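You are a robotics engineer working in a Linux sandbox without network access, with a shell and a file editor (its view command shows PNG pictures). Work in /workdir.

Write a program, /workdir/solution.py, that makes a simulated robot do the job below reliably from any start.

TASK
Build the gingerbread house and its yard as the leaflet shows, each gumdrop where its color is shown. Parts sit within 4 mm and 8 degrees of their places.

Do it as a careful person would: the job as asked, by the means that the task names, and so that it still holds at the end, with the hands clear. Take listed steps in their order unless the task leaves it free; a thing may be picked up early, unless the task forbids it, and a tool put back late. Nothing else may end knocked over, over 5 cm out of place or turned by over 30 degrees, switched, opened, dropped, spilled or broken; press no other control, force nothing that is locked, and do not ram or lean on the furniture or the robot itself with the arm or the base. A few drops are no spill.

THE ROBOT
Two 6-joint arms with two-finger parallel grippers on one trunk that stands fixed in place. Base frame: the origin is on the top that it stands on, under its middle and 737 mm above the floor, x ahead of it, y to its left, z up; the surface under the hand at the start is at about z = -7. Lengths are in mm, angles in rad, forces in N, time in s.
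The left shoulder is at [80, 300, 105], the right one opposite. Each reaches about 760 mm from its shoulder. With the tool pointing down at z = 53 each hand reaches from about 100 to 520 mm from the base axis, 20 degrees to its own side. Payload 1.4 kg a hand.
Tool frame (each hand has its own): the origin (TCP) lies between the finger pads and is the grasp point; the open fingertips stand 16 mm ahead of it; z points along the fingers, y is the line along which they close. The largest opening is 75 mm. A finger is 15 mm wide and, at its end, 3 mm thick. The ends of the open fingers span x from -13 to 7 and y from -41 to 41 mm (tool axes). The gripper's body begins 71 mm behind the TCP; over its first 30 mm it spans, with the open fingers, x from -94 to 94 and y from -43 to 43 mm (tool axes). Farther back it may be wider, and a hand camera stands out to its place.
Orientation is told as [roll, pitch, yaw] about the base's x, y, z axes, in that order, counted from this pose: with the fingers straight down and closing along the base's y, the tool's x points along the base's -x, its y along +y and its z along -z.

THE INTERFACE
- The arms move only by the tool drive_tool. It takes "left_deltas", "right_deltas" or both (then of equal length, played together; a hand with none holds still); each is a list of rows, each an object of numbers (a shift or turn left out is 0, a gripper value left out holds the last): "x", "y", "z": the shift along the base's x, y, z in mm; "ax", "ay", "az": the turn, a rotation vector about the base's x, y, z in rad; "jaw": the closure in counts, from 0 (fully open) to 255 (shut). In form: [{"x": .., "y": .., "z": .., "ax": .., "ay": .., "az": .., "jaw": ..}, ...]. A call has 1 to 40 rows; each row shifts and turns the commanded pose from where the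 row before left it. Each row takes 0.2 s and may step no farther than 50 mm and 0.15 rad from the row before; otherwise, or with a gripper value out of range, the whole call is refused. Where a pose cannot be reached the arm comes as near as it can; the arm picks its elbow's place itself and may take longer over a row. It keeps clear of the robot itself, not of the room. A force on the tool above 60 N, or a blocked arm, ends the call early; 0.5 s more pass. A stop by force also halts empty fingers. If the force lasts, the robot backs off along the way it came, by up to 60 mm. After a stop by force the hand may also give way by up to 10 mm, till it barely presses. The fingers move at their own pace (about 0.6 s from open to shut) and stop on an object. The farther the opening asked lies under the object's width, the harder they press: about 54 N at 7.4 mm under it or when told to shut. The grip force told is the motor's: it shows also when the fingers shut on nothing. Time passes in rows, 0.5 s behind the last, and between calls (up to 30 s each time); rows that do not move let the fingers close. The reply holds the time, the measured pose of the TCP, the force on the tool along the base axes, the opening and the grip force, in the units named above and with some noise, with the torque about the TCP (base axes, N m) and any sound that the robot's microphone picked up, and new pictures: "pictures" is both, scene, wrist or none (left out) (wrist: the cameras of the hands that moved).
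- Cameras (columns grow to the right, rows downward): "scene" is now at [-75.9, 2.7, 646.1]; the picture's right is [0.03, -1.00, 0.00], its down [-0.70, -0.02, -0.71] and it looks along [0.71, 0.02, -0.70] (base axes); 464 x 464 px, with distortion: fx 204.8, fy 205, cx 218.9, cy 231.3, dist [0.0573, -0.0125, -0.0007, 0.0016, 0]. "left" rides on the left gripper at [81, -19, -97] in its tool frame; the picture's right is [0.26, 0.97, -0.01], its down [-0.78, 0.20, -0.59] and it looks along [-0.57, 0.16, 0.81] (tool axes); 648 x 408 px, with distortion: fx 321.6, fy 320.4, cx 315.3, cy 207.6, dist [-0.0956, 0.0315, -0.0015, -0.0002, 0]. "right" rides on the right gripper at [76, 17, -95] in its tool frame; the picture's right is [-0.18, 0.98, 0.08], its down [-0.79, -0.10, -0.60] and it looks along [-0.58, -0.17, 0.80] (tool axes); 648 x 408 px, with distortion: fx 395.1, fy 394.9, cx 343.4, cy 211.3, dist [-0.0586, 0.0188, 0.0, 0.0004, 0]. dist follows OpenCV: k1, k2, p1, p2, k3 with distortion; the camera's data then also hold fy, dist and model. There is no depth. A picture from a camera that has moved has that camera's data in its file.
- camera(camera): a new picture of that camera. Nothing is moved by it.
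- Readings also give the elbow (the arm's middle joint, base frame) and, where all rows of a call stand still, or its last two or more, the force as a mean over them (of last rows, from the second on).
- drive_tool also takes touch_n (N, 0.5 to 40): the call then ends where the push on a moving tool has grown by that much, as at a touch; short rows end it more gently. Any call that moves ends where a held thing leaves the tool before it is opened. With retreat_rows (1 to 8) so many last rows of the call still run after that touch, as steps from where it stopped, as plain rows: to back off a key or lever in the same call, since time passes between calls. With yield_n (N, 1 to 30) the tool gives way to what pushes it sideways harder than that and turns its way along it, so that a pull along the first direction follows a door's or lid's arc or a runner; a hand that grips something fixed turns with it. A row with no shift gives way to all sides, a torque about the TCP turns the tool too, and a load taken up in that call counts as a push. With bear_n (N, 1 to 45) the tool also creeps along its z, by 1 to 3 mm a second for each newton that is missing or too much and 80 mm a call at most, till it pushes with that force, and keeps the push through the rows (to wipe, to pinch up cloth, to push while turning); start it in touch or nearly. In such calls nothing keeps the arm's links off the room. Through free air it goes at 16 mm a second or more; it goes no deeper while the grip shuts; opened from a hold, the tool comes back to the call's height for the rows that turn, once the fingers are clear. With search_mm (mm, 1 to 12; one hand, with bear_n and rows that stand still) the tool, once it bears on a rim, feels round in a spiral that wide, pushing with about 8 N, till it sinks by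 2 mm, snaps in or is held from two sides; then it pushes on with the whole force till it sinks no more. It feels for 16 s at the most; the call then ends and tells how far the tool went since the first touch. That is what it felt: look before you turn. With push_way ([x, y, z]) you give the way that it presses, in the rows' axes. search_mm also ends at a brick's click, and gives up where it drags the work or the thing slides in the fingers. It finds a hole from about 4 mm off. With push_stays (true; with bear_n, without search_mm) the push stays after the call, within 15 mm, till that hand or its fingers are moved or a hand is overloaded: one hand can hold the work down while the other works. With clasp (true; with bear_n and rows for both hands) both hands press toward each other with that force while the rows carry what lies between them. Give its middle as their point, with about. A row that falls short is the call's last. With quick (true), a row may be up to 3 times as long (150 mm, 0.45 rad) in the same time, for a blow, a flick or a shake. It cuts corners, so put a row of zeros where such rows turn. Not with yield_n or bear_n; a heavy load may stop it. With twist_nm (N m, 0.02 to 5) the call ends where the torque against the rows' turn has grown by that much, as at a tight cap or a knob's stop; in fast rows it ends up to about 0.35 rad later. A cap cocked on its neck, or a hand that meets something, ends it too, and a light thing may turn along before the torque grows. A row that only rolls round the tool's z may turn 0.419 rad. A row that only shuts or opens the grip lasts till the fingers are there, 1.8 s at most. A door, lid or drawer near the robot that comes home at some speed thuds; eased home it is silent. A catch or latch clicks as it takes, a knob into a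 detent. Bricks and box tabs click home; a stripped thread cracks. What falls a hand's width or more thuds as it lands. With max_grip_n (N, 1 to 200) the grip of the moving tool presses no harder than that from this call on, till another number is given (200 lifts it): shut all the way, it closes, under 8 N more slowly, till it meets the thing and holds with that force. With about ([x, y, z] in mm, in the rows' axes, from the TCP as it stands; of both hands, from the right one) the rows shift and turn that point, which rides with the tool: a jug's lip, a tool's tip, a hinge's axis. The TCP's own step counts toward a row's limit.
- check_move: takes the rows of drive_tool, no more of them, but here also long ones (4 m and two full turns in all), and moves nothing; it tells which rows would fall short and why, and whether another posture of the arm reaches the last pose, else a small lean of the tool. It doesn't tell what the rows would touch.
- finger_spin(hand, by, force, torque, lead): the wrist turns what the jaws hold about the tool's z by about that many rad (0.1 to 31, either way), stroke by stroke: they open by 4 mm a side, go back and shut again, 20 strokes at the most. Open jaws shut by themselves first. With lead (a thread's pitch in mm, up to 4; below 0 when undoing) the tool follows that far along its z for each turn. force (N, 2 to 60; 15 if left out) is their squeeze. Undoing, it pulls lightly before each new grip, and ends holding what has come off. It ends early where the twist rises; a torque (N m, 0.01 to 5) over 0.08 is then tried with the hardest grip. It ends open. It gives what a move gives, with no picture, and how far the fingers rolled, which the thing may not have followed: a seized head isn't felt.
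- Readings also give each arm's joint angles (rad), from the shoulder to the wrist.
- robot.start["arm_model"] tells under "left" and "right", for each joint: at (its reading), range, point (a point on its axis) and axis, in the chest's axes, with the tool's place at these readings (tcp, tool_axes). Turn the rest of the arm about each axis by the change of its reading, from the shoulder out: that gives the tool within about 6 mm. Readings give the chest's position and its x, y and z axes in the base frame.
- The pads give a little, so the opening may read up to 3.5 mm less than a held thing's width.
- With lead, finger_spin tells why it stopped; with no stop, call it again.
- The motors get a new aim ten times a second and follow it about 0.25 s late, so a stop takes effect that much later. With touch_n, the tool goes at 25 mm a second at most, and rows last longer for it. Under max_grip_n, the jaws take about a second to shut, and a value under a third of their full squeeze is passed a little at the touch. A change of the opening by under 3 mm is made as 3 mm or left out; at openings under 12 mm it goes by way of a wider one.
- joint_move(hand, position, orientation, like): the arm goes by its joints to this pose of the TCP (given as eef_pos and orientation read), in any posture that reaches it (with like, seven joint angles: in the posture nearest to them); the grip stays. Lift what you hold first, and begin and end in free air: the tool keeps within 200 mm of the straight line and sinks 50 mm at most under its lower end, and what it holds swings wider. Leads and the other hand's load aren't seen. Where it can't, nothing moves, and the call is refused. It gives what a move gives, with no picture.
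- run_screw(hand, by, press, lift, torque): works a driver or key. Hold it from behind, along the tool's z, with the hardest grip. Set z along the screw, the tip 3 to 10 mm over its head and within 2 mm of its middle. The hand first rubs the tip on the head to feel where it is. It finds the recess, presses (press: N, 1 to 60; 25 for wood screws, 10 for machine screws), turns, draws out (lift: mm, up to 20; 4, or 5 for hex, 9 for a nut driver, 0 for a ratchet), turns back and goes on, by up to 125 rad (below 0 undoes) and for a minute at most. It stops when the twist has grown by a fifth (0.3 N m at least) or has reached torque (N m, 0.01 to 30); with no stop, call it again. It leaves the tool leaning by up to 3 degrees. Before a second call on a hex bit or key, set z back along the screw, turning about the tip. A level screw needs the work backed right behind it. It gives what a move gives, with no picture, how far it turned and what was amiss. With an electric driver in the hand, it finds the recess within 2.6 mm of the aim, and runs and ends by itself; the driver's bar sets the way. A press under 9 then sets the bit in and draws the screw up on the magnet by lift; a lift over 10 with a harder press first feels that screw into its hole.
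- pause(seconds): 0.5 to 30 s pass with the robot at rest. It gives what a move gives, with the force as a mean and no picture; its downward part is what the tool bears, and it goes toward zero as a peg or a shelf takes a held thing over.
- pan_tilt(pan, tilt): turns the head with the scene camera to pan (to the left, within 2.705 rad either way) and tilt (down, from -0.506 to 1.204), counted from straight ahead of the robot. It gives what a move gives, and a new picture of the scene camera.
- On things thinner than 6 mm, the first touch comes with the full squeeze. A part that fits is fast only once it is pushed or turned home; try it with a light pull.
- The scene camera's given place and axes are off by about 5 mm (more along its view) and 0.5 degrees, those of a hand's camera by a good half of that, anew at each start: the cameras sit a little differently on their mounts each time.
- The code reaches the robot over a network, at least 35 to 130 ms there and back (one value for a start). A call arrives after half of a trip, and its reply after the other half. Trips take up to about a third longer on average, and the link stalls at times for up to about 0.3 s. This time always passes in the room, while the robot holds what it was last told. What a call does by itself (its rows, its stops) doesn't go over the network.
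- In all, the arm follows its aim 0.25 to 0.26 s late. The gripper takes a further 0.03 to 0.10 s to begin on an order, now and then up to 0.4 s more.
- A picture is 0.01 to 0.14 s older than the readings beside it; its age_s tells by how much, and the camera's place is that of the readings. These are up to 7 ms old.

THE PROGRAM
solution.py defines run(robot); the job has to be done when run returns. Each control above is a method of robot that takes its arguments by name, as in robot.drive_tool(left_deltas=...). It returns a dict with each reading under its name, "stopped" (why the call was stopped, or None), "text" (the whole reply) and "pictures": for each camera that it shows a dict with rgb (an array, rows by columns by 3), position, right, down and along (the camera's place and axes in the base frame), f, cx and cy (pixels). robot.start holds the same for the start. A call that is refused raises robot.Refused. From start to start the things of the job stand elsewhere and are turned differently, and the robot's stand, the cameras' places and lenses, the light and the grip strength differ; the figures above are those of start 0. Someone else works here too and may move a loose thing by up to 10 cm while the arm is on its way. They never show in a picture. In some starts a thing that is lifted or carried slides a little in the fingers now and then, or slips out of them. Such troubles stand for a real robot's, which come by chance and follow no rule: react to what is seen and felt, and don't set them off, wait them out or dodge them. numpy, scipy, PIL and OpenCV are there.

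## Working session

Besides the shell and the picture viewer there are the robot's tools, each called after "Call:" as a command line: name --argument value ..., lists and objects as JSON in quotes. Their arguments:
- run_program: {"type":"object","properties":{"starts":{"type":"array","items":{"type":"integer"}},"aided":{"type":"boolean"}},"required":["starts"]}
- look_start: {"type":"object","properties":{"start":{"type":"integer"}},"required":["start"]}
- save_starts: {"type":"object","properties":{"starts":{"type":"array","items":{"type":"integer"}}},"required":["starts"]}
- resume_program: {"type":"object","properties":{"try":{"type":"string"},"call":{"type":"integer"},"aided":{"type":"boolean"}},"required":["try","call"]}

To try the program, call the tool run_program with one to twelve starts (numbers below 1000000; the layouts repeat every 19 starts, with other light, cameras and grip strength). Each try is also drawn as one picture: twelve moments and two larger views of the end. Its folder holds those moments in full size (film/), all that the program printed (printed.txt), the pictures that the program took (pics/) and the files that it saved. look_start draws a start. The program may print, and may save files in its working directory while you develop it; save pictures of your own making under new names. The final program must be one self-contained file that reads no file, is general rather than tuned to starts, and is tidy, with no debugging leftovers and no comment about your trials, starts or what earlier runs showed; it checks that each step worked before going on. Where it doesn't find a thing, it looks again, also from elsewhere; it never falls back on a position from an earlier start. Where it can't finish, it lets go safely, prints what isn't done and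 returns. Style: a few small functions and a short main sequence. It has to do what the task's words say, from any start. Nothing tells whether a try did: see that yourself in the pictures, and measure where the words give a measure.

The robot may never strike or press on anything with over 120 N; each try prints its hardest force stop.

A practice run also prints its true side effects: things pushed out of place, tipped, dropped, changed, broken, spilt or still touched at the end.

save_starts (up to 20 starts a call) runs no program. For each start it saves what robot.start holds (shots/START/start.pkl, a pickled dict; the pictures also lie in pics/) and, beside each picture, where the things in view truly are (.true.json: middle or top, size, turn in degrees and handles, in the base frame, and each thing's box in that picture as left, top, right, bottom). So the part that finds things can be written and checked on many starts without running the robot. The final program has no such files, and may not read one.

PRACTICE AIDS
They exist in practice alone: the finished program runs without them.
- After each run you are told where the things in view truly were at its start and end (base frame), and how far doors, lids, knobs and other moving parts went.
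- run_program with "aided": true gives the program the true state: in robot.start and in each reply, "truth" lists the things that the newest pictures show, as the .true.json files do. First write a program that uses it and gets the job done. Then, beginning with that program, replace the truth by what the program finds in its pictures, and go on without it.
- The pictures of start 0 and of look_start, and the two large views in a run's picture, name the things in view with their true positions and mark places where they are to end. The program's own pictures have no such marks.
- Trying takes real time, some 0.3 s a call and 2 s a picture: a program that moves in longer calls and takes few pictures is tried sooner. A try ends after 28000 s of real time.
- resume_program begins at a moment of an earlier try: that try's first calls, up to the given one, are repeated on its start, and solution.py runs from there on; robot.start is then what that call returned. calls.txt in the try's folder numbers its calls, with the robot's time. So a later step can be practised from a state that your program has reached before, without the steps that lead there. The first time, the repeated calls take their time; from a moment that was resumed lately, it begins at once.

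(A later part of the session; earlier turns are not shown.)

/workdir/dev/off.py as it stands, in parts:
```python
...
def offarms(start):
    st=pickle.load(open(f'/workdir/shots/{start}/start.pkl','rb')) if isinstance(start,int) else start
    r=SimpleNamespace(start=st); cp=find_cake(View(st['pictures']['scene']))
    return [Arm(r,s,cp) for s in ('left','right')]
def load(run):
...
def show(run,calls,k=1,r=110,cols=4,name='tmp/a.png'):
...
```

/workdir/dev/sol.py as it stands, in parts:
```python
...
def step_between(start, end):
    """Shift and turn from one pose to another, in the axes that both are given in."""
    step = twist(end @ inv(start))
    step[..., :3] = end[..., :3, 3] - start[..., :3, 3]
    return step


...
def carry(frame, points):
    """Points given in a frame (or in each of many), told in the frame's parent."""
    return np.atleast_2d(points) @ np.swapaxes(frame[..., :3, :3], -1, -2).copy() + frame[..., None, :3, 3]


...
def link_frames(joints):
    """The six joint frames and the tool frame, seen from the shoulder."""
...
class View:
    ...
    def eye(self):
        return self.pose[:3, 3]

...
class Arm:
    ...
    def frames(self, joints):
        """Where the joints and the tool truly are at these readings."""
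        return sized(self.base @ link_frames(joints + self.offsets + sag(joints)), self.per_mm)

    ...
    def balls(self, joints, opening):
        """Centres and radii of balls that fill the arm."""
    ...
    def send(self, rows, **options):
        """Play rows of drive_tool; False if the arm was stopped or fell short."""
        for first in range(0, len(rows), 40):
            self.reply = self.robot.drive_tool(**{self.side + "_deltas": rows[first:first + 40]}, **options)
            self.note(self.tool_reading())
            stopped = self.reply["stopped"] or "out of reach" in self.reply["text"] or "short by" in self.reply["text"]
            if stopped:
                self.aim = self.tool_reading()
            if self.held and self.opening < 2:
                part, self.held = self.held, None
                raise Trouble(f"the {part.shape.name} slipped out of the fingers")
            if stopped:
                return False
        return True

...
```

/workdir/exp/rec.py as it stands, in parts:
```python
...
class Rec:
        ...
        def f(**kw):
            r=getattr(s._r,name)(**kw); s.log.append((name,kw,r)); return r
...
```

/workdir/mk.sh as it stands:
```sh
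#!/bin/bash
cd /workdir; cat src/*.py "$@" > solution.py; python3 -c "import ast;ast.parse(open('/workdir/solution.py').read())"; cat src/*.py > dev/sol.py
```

```bash
cd /workdir && cat > tmp/t16.py <<'EOF'
import sys,re,collections; sys.path[:0]=['dev','tmp']
from ref import *
Gs=[];y=[];FR=[]
grp={'upper':range(0,7),'fore':range(7,13),'wrist':range(13,15),'palm':range(15,31),'motor':range(31,33),'cam':range(33,37),'fing':range(37,185)}
for run in ('019_start39','019_start8'):
    OUT,CH=pickle.load(open(f'runs/{run}/data.pkl','rb')); arms=offarms(pickle.load(open(f'runs/{run}/shots.pkl','rb'))[1])
    for side,ja,jo,g,tx in CH:
        if 'every row' in tx or 'other arm' in tx:
            a=arms[side=='right']; o=arms[side!='right']; c1,r1=a.balls(ja,0); c2,r2=o.balls(jo,0); G=cdist(c1,c2)-r1[:,None]-r2
            Gs.append([[G[np.ix_(p,q)].min() for q in grp.values()] for p in grp.values()]); y.append('other arm' in tx); FR.append((a.shoulder@link_frames(ja),o.shoulder@link_frames(jo)))
Gs=np.array(Gs); y=np.array(y); FR=np.array(FR); g=Gs.min((1,2)); print(len(y),y.sum(),np.sort(g[y]).round()[-25:]); pickle.dump((FR,y),open('tmp/self.pkl','wb'))
for lo in range(0,110,10): k=(g>lo)&(g<lo+10); print(lo,k.sum(),y[k].sum(),end=' | ')
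rng=np.random.default_rng(0); e=np.zeros(7)+10
def loss(e): m=(Gs-e[:,None]-e).min((1,2)); return (np.logaddexp(0,np.where(y,m,-m)/3)*np.where(y,4,1)).sum()
for it in range(4000):
    t=e+rng.normal(0,4,7)*(rng.random(7)<.4)
    if loss(t)<loss(e): e=t
m=(Gs-e[:,None]-e).min((1,2)); print('\n',dict(zip(grp,e.round().tolist())),'missed',np.sort(m[y])[-8:],'false',(m[~y]<0).sum())
EOF
OMP_NUM_THREADS=1 python3 tmp/t16.py
```

```text
775 105 [29. 30. 30. 30. 31. 31. 31. 36. 37. 37. 38. 38. 40. 40. 42. 44. 46. 48. 49. 55. 60. 62. 77. 77. 95.]
0 64 35 | 10 74 32 | 20 81 15 | 30 84 11 | 40 64 6 | 50 69 1 | 60 60 2 | 70 77 2 | 80 60 0 | 90 68 1 | 100 74 0 | 
 {'upper': -2.0, 'fore': 18.0, 'wrist': 28.0, 'palm': -10.0, 'motor': 24.0, 'cam': 0.0, 'fing': -2.0} missed [ 9.32 11.18 12.56 14.07 31.03 33.75 48.09 48.45] false 92
```

```bash
cd /workdir && cat > exp/e10.py <<'EOF'
np.set_printoptions(precision=2,suppress=True,linewidth=170)
def run(robot):
    robot.drive_tool(left_deltas=[{'z':20,'y':-20}]*4); rng=np.random.default_rng(0)
    K=("x","y","z","ax","ay","az")
    def test(name,f,**kw):
        P=[]
        for i in range(26):
            r=robot.drive_tool(left_deltas=f((-1)**i),**kw); P.append(np.r_[r['left_eef_pos'],np.array(r['left_orientation'])*1e3])
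        P=np.array(P)[2:]; print(name,'sd',(P[::2].std(0)+P[1::2].std(0))/2,'step',(P[::2]-P[1::2]).mean(0))
    test('tiny x',lambda s:[{'x':1e-4*s},{}])
    test('tiny all',lambda s:[dict.fromkeys(K,1e-6*s),{}])
    test('z .3',lambda s:[{'z':.3*s},{}])
    test('z 1',lambda s:[{'z':1*s},{}])
    test('z 6',lambda s:[{'z':6*s},{}])
    test('z 6 alone',lambda s:[{'z':6*s}])
    test('z 6 +4',lambda s:[{'z':6*s}]+[{}]*4)
    test('z 6x1',lambda s:[{'z':s}]*6+[{}])
    test('z 30x.2',lambda s:[{'z':.2*s}]*30+[{}])
    test('z 6 tinytail',lambda s:[{'z':6*s}]+[{'z':1e-3*s}]*3+[{}])
    test('z 6 touch',lambda s:[{'z':6*s},{}],touch_n=30)
    test('z 6 quick',lambda s:[{'z':6*s},{}],quick=True)
    test('z 6 yield',lambda s:[{'z':6*s},{}],yield_n=20)
    test('z 6 about',lambda s:[{'z':6*s},{}],about=[0,0,-10])
EOF
./mk.sh exp/e10.py
```

```text
(no output)
```

Call:
run_program --starts '[39]' --aided true

```text
start 39: the program ran to its end; ended at 580 s after 365 calls; force stops 0; side effects: none; picture: runs/020_start39/film.png
truly, at the start (base frame, mm): gingerbread gable middle [362.0, 262.0, 58.0], turned 89.0 degrees; gingerbread wall middle [203.0, 265.0, 36.0], turned 86.0 degrees; gingerbread fence middle [365.0, 402.0, 19.0], turned 87.0 degrees; gingerbread roof middle [222.0, -194.0, 21.0], turned 82.0 degrees; gingerbread gable middle [411.0, 241.0, 58.0], turned 84.0 degrees; gingerbread wall middle [293.0, 264.0, 36.0], turned 89.0 degrees; gingerbread fence middle [434.0, 382.0, 19.0], turned 89.0 degrees; gingerbread roof middle [301.0, -223.0, 21.0], turned 89.0 degrees; chocolate ridge middle [400.0, -203.0, 16.0], turned -129.0 degrees; wafer chimney middle [463.0, -243.0, 24.0], turned -76.0 degrees; green gumdrop middle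 [462.0, -337.0, 12.0], turned 150.0 degrees; yellow gumdrop middle [153.0, -206.0, 12.0], turned 3.0 degrees; purple gumdrop middle [276.0, -380.0, 12.0], turned -44.0 degrees; marzipan pumpkin middle [403.0, -407.0, 16.0], turned 63.0 degrees; pastry work board middle [318.0, 24.0, 3.0], turned -91.0 degrees; iced cake board middle [283.0, 25.0, 11.0], turned -91.0 degrees
truly, at the end (base frame, mm): gingerbread gable middle [362.0, 262.0, 58.0], turned 89.0 degrees; gingerbread wall middle [203.0, 265.0, 36.0], turned 86.0 degrees; gingerbread fence middle [365.0, 402.0, 19.0], turned 87.0 degrees; gingerbread roof middle [222.0, -194.0, 21.0], turned 82.0 degrees; gingerbread gable middle [411.0, 241.0, 58.0], turned 84.0 degrees; gingerbread wall middle [293.0, 264.0, 36.0], turned 89.0 degrees; gingerbread fence middle [434.0, 382.0, 19.0], turned 89.0 degrees; gingerbread roof middle [301.0, -223.0, 21.0], turned 89.0 degrees; chocolate ridge middle [400.0, -203.0, 16.0], turned -129.0 degrees; wafer chimney middle [463.0, -243.0, 24.0], turned -76.0 degrees; green gumdrop middle [462.0, -337.0, 12.0], turned 150.0 degrees; yellow gumdrop middle [153.0, -206.0, 12.0], turned 3.0 degrees; purple gumdrop middle [276.0, -380.0, 12.0], turned -44.0 degrees; marzipan pumpkin middle [403.0, -407.0, 16.0], turned 63.0 degrees; pastry work board middle [318.0, 24.0, 3.0], turned -91.0 degrees; iced cake board middle [283.0, 25.0, 11.0], turned -91.0 degrees
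tiny x sd [0. 0. 0. 0. 0. 0.] step [0. 0. 0. 0. 0. 0.]
tiny all sd [0. 0. 0. 0. 0. 0.] step [0. 0. 0. 0. 0. 0.]
z .3 sd [0.24 0.14 0.37 0.48 1.27 0.48] step [ 0.04  0.01  0.11  0.08 -0.08  0.08]
z 1 sd [0.13 0.09 0.11 0.   0.73 0.  ] step [-0.13 -0.03  0.07  0.    0.17  0.  ]
z 6 sd [0.37 0.31 0.82 0.45 2.09 1.14] step [-0.05  0.09  5.68  0.08 -3.33  0.17]
z 6 alone sd [0.4  0.43 0.72 0.5  2.45 1.15] step [ 0.02  0.08  5.97 -0.08 -3.33  0.17]
z 6 +4 sd [0.36 0.25 0.82 0.5  1.96 0.65] step [-0.01 -0.12  5.74  0.   -3.25 -0.17]
z 6x1 sd [0.38 0.29 0.47 0.47 1.88 1.09] step [ 0.34 -0.04  5.68  0.   -4.75  0.08]
z 30x.2 sd [0.3  0.2  0.56 0.48 1.26 0.37] step [ 0.07  0.2   5.65 -0.08 -4.17  0.33]
z 6 tinytail sd [0.36 0.27 0.94 0.48 2.02 0.3 ] step [ 0.03  0.02  5.44 -0.08 -3.67  0.25]
z 6 touch sd [0.36 0.29 0.67 0.47 1.6  1.05] step [ 0.08 -0.43  5.91  0.25 -4.5  -0.67]
z 6 quick sd [0.36 0.25 0.79 0.5  1.9  0.37] step [-0.08 -0.13  5.76  0.08 -3.67  0.  ]
z 6 yield sd [0.16 0.21 0.37 0.5  0.93 0.52] step [ 0.33  0.11  6.28  0.08 -5.33  0.42]
z 6 about sd [0.36 0.27 0.8  0.47 2.14 0.93] step [ 0.09 -0.06  5.52  0.   -3.92 -0.5 ]
```

```bash
cd /workdir && cat > exp/e10.py <<'EOF'
np.set_printoptions(precision=1,suppress=True,linewidth=170)
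def run(robot):
    robot.drive_tool(left_deltas=[{'z':20,'y':-20}]*4); rng=np.random.default_rng(0)
    def test(name,f,**kw):
        P=[]
        for i in range(24):
            r=robot.drive_tool(left_deltas=f((-1)**i),**kw); P.append(np.r_[r['left_eef_pos'],r['time']])
        P=np.array(P); print(name,'dt',np.diff(P[:,3]).mean().round(1),'step',(P[::2]-P[1::2]).mean(0)[:3],'mean',P[1::2,:3].mean(0)); 
        for k in range(3): print('   ',*np.int32(((P[1::2,k]-P[1::2,k].mean())*10).round()))
    test('z 6',lambda s:[{'z':6*s},{}])
    test('z 6 yield',lambda s:[{'z':6*s},{}],yield_n=30)
    test('z 6 yield nostill',lambda s:[{'z':6*s}],yield_n=30)
    test('z 4x3 yield',lambda s:[{'z':3*s}]*4,yield_n=30)
    test('z 4x3 yield2',lambda s:[{'z':3*s}]*4,yield_n=2)
    test('z 4x3',lambda s:[{'z':3*s}]*4)
    test('xyz 6',lambda s:[{'z':6*s,'x':8*s,'y':8*s},{}])
    test('xyz 6 yield',lambda s:[{'z':6*s,'x':8*s,'y':8*s},{}],yield_n=30)
EOF
./mk.sh exp/e10.py
```

```text
(no output)
```

Call:
run_program --starts '[39]'

```text
start 39: the program ran to its end; ended at 223 s after 193 calls; force stops 0; side effects: none; picture: runs/021_start39/film.png
truly, at the start (base frame, mm): gingerbread gable middle [362.0, 262.0, 58.0], turned 89.0 degrees; gingerbread wall middle [203.0, 265.0, 36.0], turned 86.0 degrees; gingerbread fence middle [365.0, 402.0, 19.0], turned 87.0 degrees; gingerbread roof middle [222.0, -194.0, 21.0], turned 82.0 degrees; gingerbread gable middle [411.0, 241.0, 58.0], turned 84.0 degrees; gingerbread wall middle [293.0, 264.0, 36.0], turned 89.0 degrees; gingerbread fence middle [434.0, 382.0, 19.0], turned 89.0 degrees; gingerbread roof middle [301.0, -223.0, 21.0], turned 89.0 degrees; chocolate ridge middle [400.0, -203.0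, 16.0], turned -129.0 degrees; wafer chimney middle [463.0, -243.0, 24.0], turned -76.0 degrees; green gumdrop middle [462.0, -337.0, 12.0], turned 150.0 degrees; yellow gumdrop middle [153.0, -206.0, 12.0], turned 3.0 degrees; purple gumdrop middle [276.0, -380.0, 12.0], turned -44.0 degrees; marzipan pumpkin middle [403.0, -407.0, 16.0], turned 63.0 degrees; pastry work board middle [318.0, 24.0, 3.0], turned -91.0 degrees; iced cake board middle [283.0, 25.0, 11.0], turned -91.0 degrees
truly, at the end (base frame, mm): gingerbread gable middle [362.0, 262.0, 58.0], turned 89.0 degrees; gingerbread wall middle [203.0, 265.0, 36.0], turned 86.0 degrees; gingerbread fence middle [365.0, 402.0, 19.0], turned 87.0 degrees; gingerbread roof middle [222.0, -194.0, 21.0], turned 82.0 degrees; gingerbread gable middle [411.0, 241.0, 58.0], turned 84.0 degrees; gingerbread wall middle [293.0, 264.0, 36.0], turned 89.0 degrees; gingerbread fence middle [434.0, 382.0, 19.0], turned 89.0 degrees; gingerbread roof middle [301.0, -223.0, 21.0], turned 89.0 degrees; chocolate ridge middle [400.0, -203.0, 16.0], turned -129.0 degrees; wafer chimney middle [463.0, -243.0, 24.0], turned -76.0 degrees; green gumdrop middle [462.0, -337.0, 12.0], turned 150.0 degrees; yellow gumdrop middle [153.0, -206.0, 12.0], turned 3.0 degrees; purple gumdrop middle [276.0, -380.0, 12.0], turned -44.0 degrees; marzipan pumpkin middle [403.0, -407.0, 16.0], turned 63.0 degrees; pastry work board middle [318.0, 24.0, 3.0], turned -91.0 degrees; iced cake board middle [283.0, 25.0, 11.0], turned -91.0 degrees
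z 6 dt 1.0 step [0.3 0.2 6. ] mean [396.2 262.6 141.2]
    1 2 5 6 2 2 -2 -1 -5 -7 -3 -4
    4 -2 -2 -3 1 0 3 0 5 -3 -1 1
    -5 -16 -6 5 -6 0 -12 2 7 3 8 15
z 6 yield dt 1.0 step [-0.  -0.2  5.8] mean [396.1 262.7 142.5]
    2 -1 4 2 0 -6 3 -1 -3 -1 1 -4
    10 -1 -1 2 -3 -3 -1 2 -3 -1 0 0
    1 3 2 1 -3 -5 4 4 -2 2 -2 -8
z 6 yield nostill dt 0.8 step [-0.5  0.   5.6] mean [396.3 262.6 142.2]
    2 2 3 -1 -5 -3 3 3 2 -2 0 -3
    10 2 6 -2 -2 -1 -2 -8 4 1 -1 -3
    -2 4 10 -4 -5 -1 -1 9 -2 -2 -1 -4
z 4x3 yield dt 1.4 step [-0.2 -0.2 12.1] mean [395.1 262.7 136.4]
    5 4 5 0 -1 1 -1 -3 -2 -2 -1 -1
    0 0 0 -7 -1 1 5 3 -1 -2 -2 8
    4 6 0 -3 1 -2 -3 -2 1 1 0 1
z 4x3 yield2 dt 1.4 step [-0.3 -0.1 12.8] mean [395.  262.7 136.4]
    0 -1 4 7 0 0 2 -3 4 -9 -3 0
    0 -7 -2 1 -1 -1 2 0 1 -4 4 3
    -1 4 7 0 -2 -4 1 0 -5 1 -2 2
z 4x3 dt 1.4 step [-0.2  0.3 12.2] mean [395.  262.6 136.6]
    -1 3 2 -2 -4 2 5 0 -1 3 3 -9
    3 -4 0 7 -3 -1 6 4 2 -1 -7 -7
    -2 3 -6 -17 -2 -1 3 -1 5 9 13 -7
xyz 6 dt 1.0 step [7.2 5.4 9.1] mean [395.5 263.5 135.3]
    -10 1 1 -8 5 -2 1 6 3 -2 0 4
    -4 8 -5 9 -2 -7 -3 -4 -1 10 0 1
    -7 -7 0 4 9 4 10 -2 -6 -3 -10 4
xyz 6 yield dt 1.0 step [7.6 5.4 9.3] mean [395.8 264.4 135.3]
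    -3 2 -1 -3 -1 0 2 2 4 4 0 0
    -1 -3 0 -1 2 -1 -4 2 3 -5 0 4
    -2 1 -1 0 -2 8 -2 5 0 3 -7 -4
```

```bash
cd /workdir && cat > tmp/t15.py <<'EOF'
import sys,re,collections; sys.path[:0]=['dev','tmp']
from ref import *
from scipy.optimize import minimize
for r,run in enumerate(('019_start39','019_start8')):
  OUT,CH=pickle.load(open(f'runs/{run}/data.pkl','rb'))
  for side in (0,1):
    A=[[np.array([o[i] for o in OUT if o[0]==rep])*1e3 for i in (1,2,3)] for rep in range(side,6,2)]
    Js=[np.array([step_between(link_frames(c[0]/1e3)[6],link_frames(c[0]/1e3+d)[6]) for d in np.eye(6)*1e-3])*(1,1,1,150,150,150) for c,_,_ in A]
    def res(p):
        R=[]
        for (c,q1,q2),b,J in zip(A,p[6:].reshape(-1,6),Js):
            R.append((c[1:]-b-(c[1:]-b-q2[:-1]).clip(-abs(p[:6]),abs(p[:6]))-q1[1:])@J)
        return np.vstack(R)
    p0=np.r_[[2.]*6,np.ravel([(c-q).mean(0) for c,q,_ in A])]; p=minimize(lambda p:(res(p)**2).sum(),p0,method='Powell').x
    p0[:6]=0; print(abs(p[:6]),res(p).std(0),res(p0).std(0)[:3],'bias',p[6:].reshape(-1,6).std(0))
EOF
OMP_NUM_THREADS=1 python3 tmp/t15.py
cat > tmp/t17.py <<'EOF'
import sys; sys.path[:0]=['dev','tmp']
from ref import *
FR,y=pickle.load(open('tmp/self.pkl','rb'))
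# candidate capsules: (frame,point,frame,point)
caps={'upper':(1,(0,0,0),2,(0,0,0)),'fore':(2,(0,0,0),3,(0,0,0)),'wrist':(3,(0,0,0),4,(0,0,0)),'toolaxis':(6,(0,0,-166),6,(0,0,-80)),'handaxis':(6,(-44,0,-166),6,(-44,0,-80)),'fing':(6,(0,0,-70),6,(0,0,0)),'cam':(6,(78,0,-96),6,(78,0,-110)),'palm':(6,(-80,0,-80),6,(0,0,-80))}
P=np.array([np.linspace(carry(FR[:,:,a],p),carry(FR[:,:,b],q),9)[...,0,:] for a,p,b,q in caps.values()]) # cap,9,n,2,3
D=norm(P[:,None,:,None,:,0]-P[None,:,None,:,:,1],axis=-1).min((2,3)).transpose(2,0,1)
rng=np.random.default_rng(0)
def loss(e): m=(D-e[:,None]-e).min((1,2)); return (np.minimum(np.logaddexp(0,np.where(y,m,-m)/4),5)*np.where(y,2,1)).sum()
for rep in range(2):
    e=np.zeros(len(caps))+40
    for it in range(5000):
        t=e+rng.normal(0,6,len(e))*(rng.random(len(e))<.3)
        if loss(t)<=loss(e): e=t.clip(-20)
    M=D-e[:,None]-e; m=M.min((1,2)); print(dict(zip(caps,e.round().tolist())),'missed',np.sort(m[y])[-12:].round(),'false',(m[~y]<0).sum(),np.sort(m[~y])[:5].round())
for i in np.flatnonzero(y)[np.argsort(m[y])[-8:]]: print(m[i].round(),[list(caps)[k] for k in np.unravel_index(M[i].argmin(),M[i].shape)],end=';')
EOF
OMP_NUM_THREADS=1 python3 tmp/t17.py
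```

```text
[1.42 3.22 2.19 1.72 2.67 2.37] [0.41 0.46 0.59 0.33 0.33 0.34] [0.68 0.63 1.11] bias [0.71 1.47 0.57 0.48 1.02 2.5 ]
[1.9  4.38 2.66 2.04 2.26 2.26] [0.4  0.55 0.59 0.34 0.33 0.31] [0.7  0.77 1.28] bias [1.11 2.96 1.71 1.51 2.32 1.02]
[1.81 3.91 2.19 1.57 2.04 2.59] [0.51 0.45 0.63 0.34 0.37 0.34] [0.85 0.67 1.22] bias [0.65 1.29 1.35 1.2  1.69 1.64]
[2.39 3.06 2.19 1.4  2.59 1.92] [0.52 0.52 0.49 0.33 0.3  0.31] [0.69 0.78 1.06] bias [1.3  0.23 0.39 0.65 1.65 1.04]
{'upper': -20.0, 'fore': 66.0, 'wrist': 67.0, 'toolaxis': -9.0, 'handaxis': 3.0, 'fing': 8.0, 'cam': 30.0, 'palm': 24.0} missed [15. 18. 18. 26. 26. 27. 29. 31. 32. 34. 36. 52.] false 68 [-58. -56. -52. -48. -41.]
{'upper': -20.0, 'fore': 65.0, 'wrist': 67.0, 'toolaxis': 13.0, 'handaxis': -19.0, 'fing': 8.0, 'cam': 30.0, 'palm': 24.0} missed [15. 18. 18. 26. 26. 27. 29. 31. 32. 34. 36. 52.] false 68 [-58. -56. -52. -48. -41.]
26.0 ['palm', 'cam'];27.0 ['wrist', 'palm'];29.0 ['wrist', 'palm'];31.0 ['wrist', 'cam'];32.0 ['wrist', 'wrist'];34.0 ['wrist', 'fore'];36.0 ['wrist', 'cam'];52.0 ['wrist', 'fore'];
```

```bash
cd /workdir && cat > tmp/t16.py <<'EOF'
import sys,re,collections; sys.path[:0]=['dev','tmp']
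from ref import *
C=[];y=[];FR=[];sh=[]
grp={'upper':range(0,7),'fore':range(7,13),'wrist':range(13,15),'palm':range(15,31),'motor':range(31,33),'cam':range(33,37),'fing':range(37,185,3)}
for run in ('019_start39','019_start8'):
    OUT,CH=pickle.load(open(f'runs/{run}/data.pkl','rb')); arms=offarms(pickle.load(open(f'runs/{run}/shots.pkl','rb'))[1])
    for side,ja,jo,g,tx in CH:
        if 'every row' in tx or 'other arm' in tx:
            a=arms[side=='right']; o=arms[side!='right']; c1,r=a.balls(ja,0); c2,r2=o.balls(jo,0)
            s=re.search(r'short by ([\d.]+) mm and ([\d.]+)',tx); s=float(s[1]) if s else 0
            if s and g>42: print(round(g),tx[tx.index('short by'):][:70])
            if s>70: continue
            C.append((c1,c2)); y.append('other arm' in tx); FR.append((a.frames(ja),o.frames(jo)))
C=np.array(C);y=np.array(y);FR=np.array(FR); idx=np.concatenate([list(v) for v in grp.values()]); gi=np.concatenate([[i]*len(v) for i,v in enumerate(grp.values())]); C=C[:,:,idx]; r=r[idx]
G=norm(C[:,0,:,None]-C[:,1,None],axis=-1)-r[:,None]-r; Gs=np.array([[G[:,gi==i][:,:,gi==j].min((1,2)) for j in range(7)] for i in range(7)]).transpose(2,0,1)
print(len(y),y.sum())
rng=np.random.default_rng(0)
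def marg(p,f):
    e=p[:7]; b=carry(FR[:,:,f],p[7:10]); return np.minimum((Gs-e[:,None]-e).min((1,2)),(norm(b[:,::-1]-C,axis=-1)-r-e[gi]-p[10]).min((1,2)))
def loss(p,f): m=marg(p,f); return (np.minimum(np.logaddexp(0,np.where(y,m,-m)/3),6)*np.where(y,2,1)).sum()
for f in (2,2,3,3,4):
    p=np.r_[[5]*7,np.array((245,0,60))*(f==2)+rng.normal(0,20,3),60]; L=loss(p,f)
    for it in range(2500):
        t=p+rng.normal(0,1,11)*np.r_[[3]*7,[8]*4]*(rng.random(11)<.3); l=loss(t,f)
        if l<=L: p,L=t,l
    m=marg(p,f); print(f,round(L),p.round(),'missed',np.sort(m[y])[-6:].round(),'false',(m[~y]<0).sum())
EOF
OMP_NUM_THREADS=1 python3 tmp/t16.py
```

```text
48 short by 209.0 mm and 0.908 rad; another posture of the arm reaches th
49 short by 25.0 mm and 0.07 rad; no clear posture reaches the last pose 
77 short by 152.0 mm and 0.471 rad; another posture of the arm reaches th
77 short by 204.0 mm and 1.012 rad; another posture of the arm reaches th
46 short by 39.0 mm and 0.157 rad; no clear posture reaches the last pose
55 short by 181.0 mm and 0.803 rad; another posture of the arm reaches th
44 short by 182.0 mm and 0.698 rad; no clear posture reaches the last pos
62 short by 93.0 mm and 0.297 rad; another posture of the arm reaches the
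95 short by 135.0 mm and 0.663 rad; another posture of the arm reaches th
60 short by 6.0 mm and 0.017 rad; no clear posture reaches the last pose 
735 65
2 134 [ -2.  -4.  -1.   5.   8. -11.   6. 317.  -2.  20.  48.] missed [10. 21. 25. 27. 33. 40.] false 18
2 134 [ -4.  -6.  -2.   7.   8. -10.   7. 327.  -4.  27.  39.] missed [11. 21. 23. 27. 31. 40.] false 14
3 130 [  3.   3.  -0.  -7. -15. -16.   2.  38.  -9. -63.  62.] missed [11. 12. 13. 24. 26. 34.] false 19
3 196 [ 15.  -0.  19. -16.   6.  -2.   6.  86.  42. -55.   7.] missed [10. 12. 19. 22. 24. 38.] false 30
4 118 [ -0.  -0. -20.   5.   6. -13.   4.  52. -14.   6.  54.] missed [ 7. 10. 13. 13. 22. 40.] false 22
```

```bash
cd /workdir && OMP_NUM_THREADS=1 python3 -c "
import sys; sys.path[:0]=['dev','tmp']
from ref import *
show('018_start39',[115,116,143,144],k=2,r=110,cols=2)"
```

```text
(no output)
```

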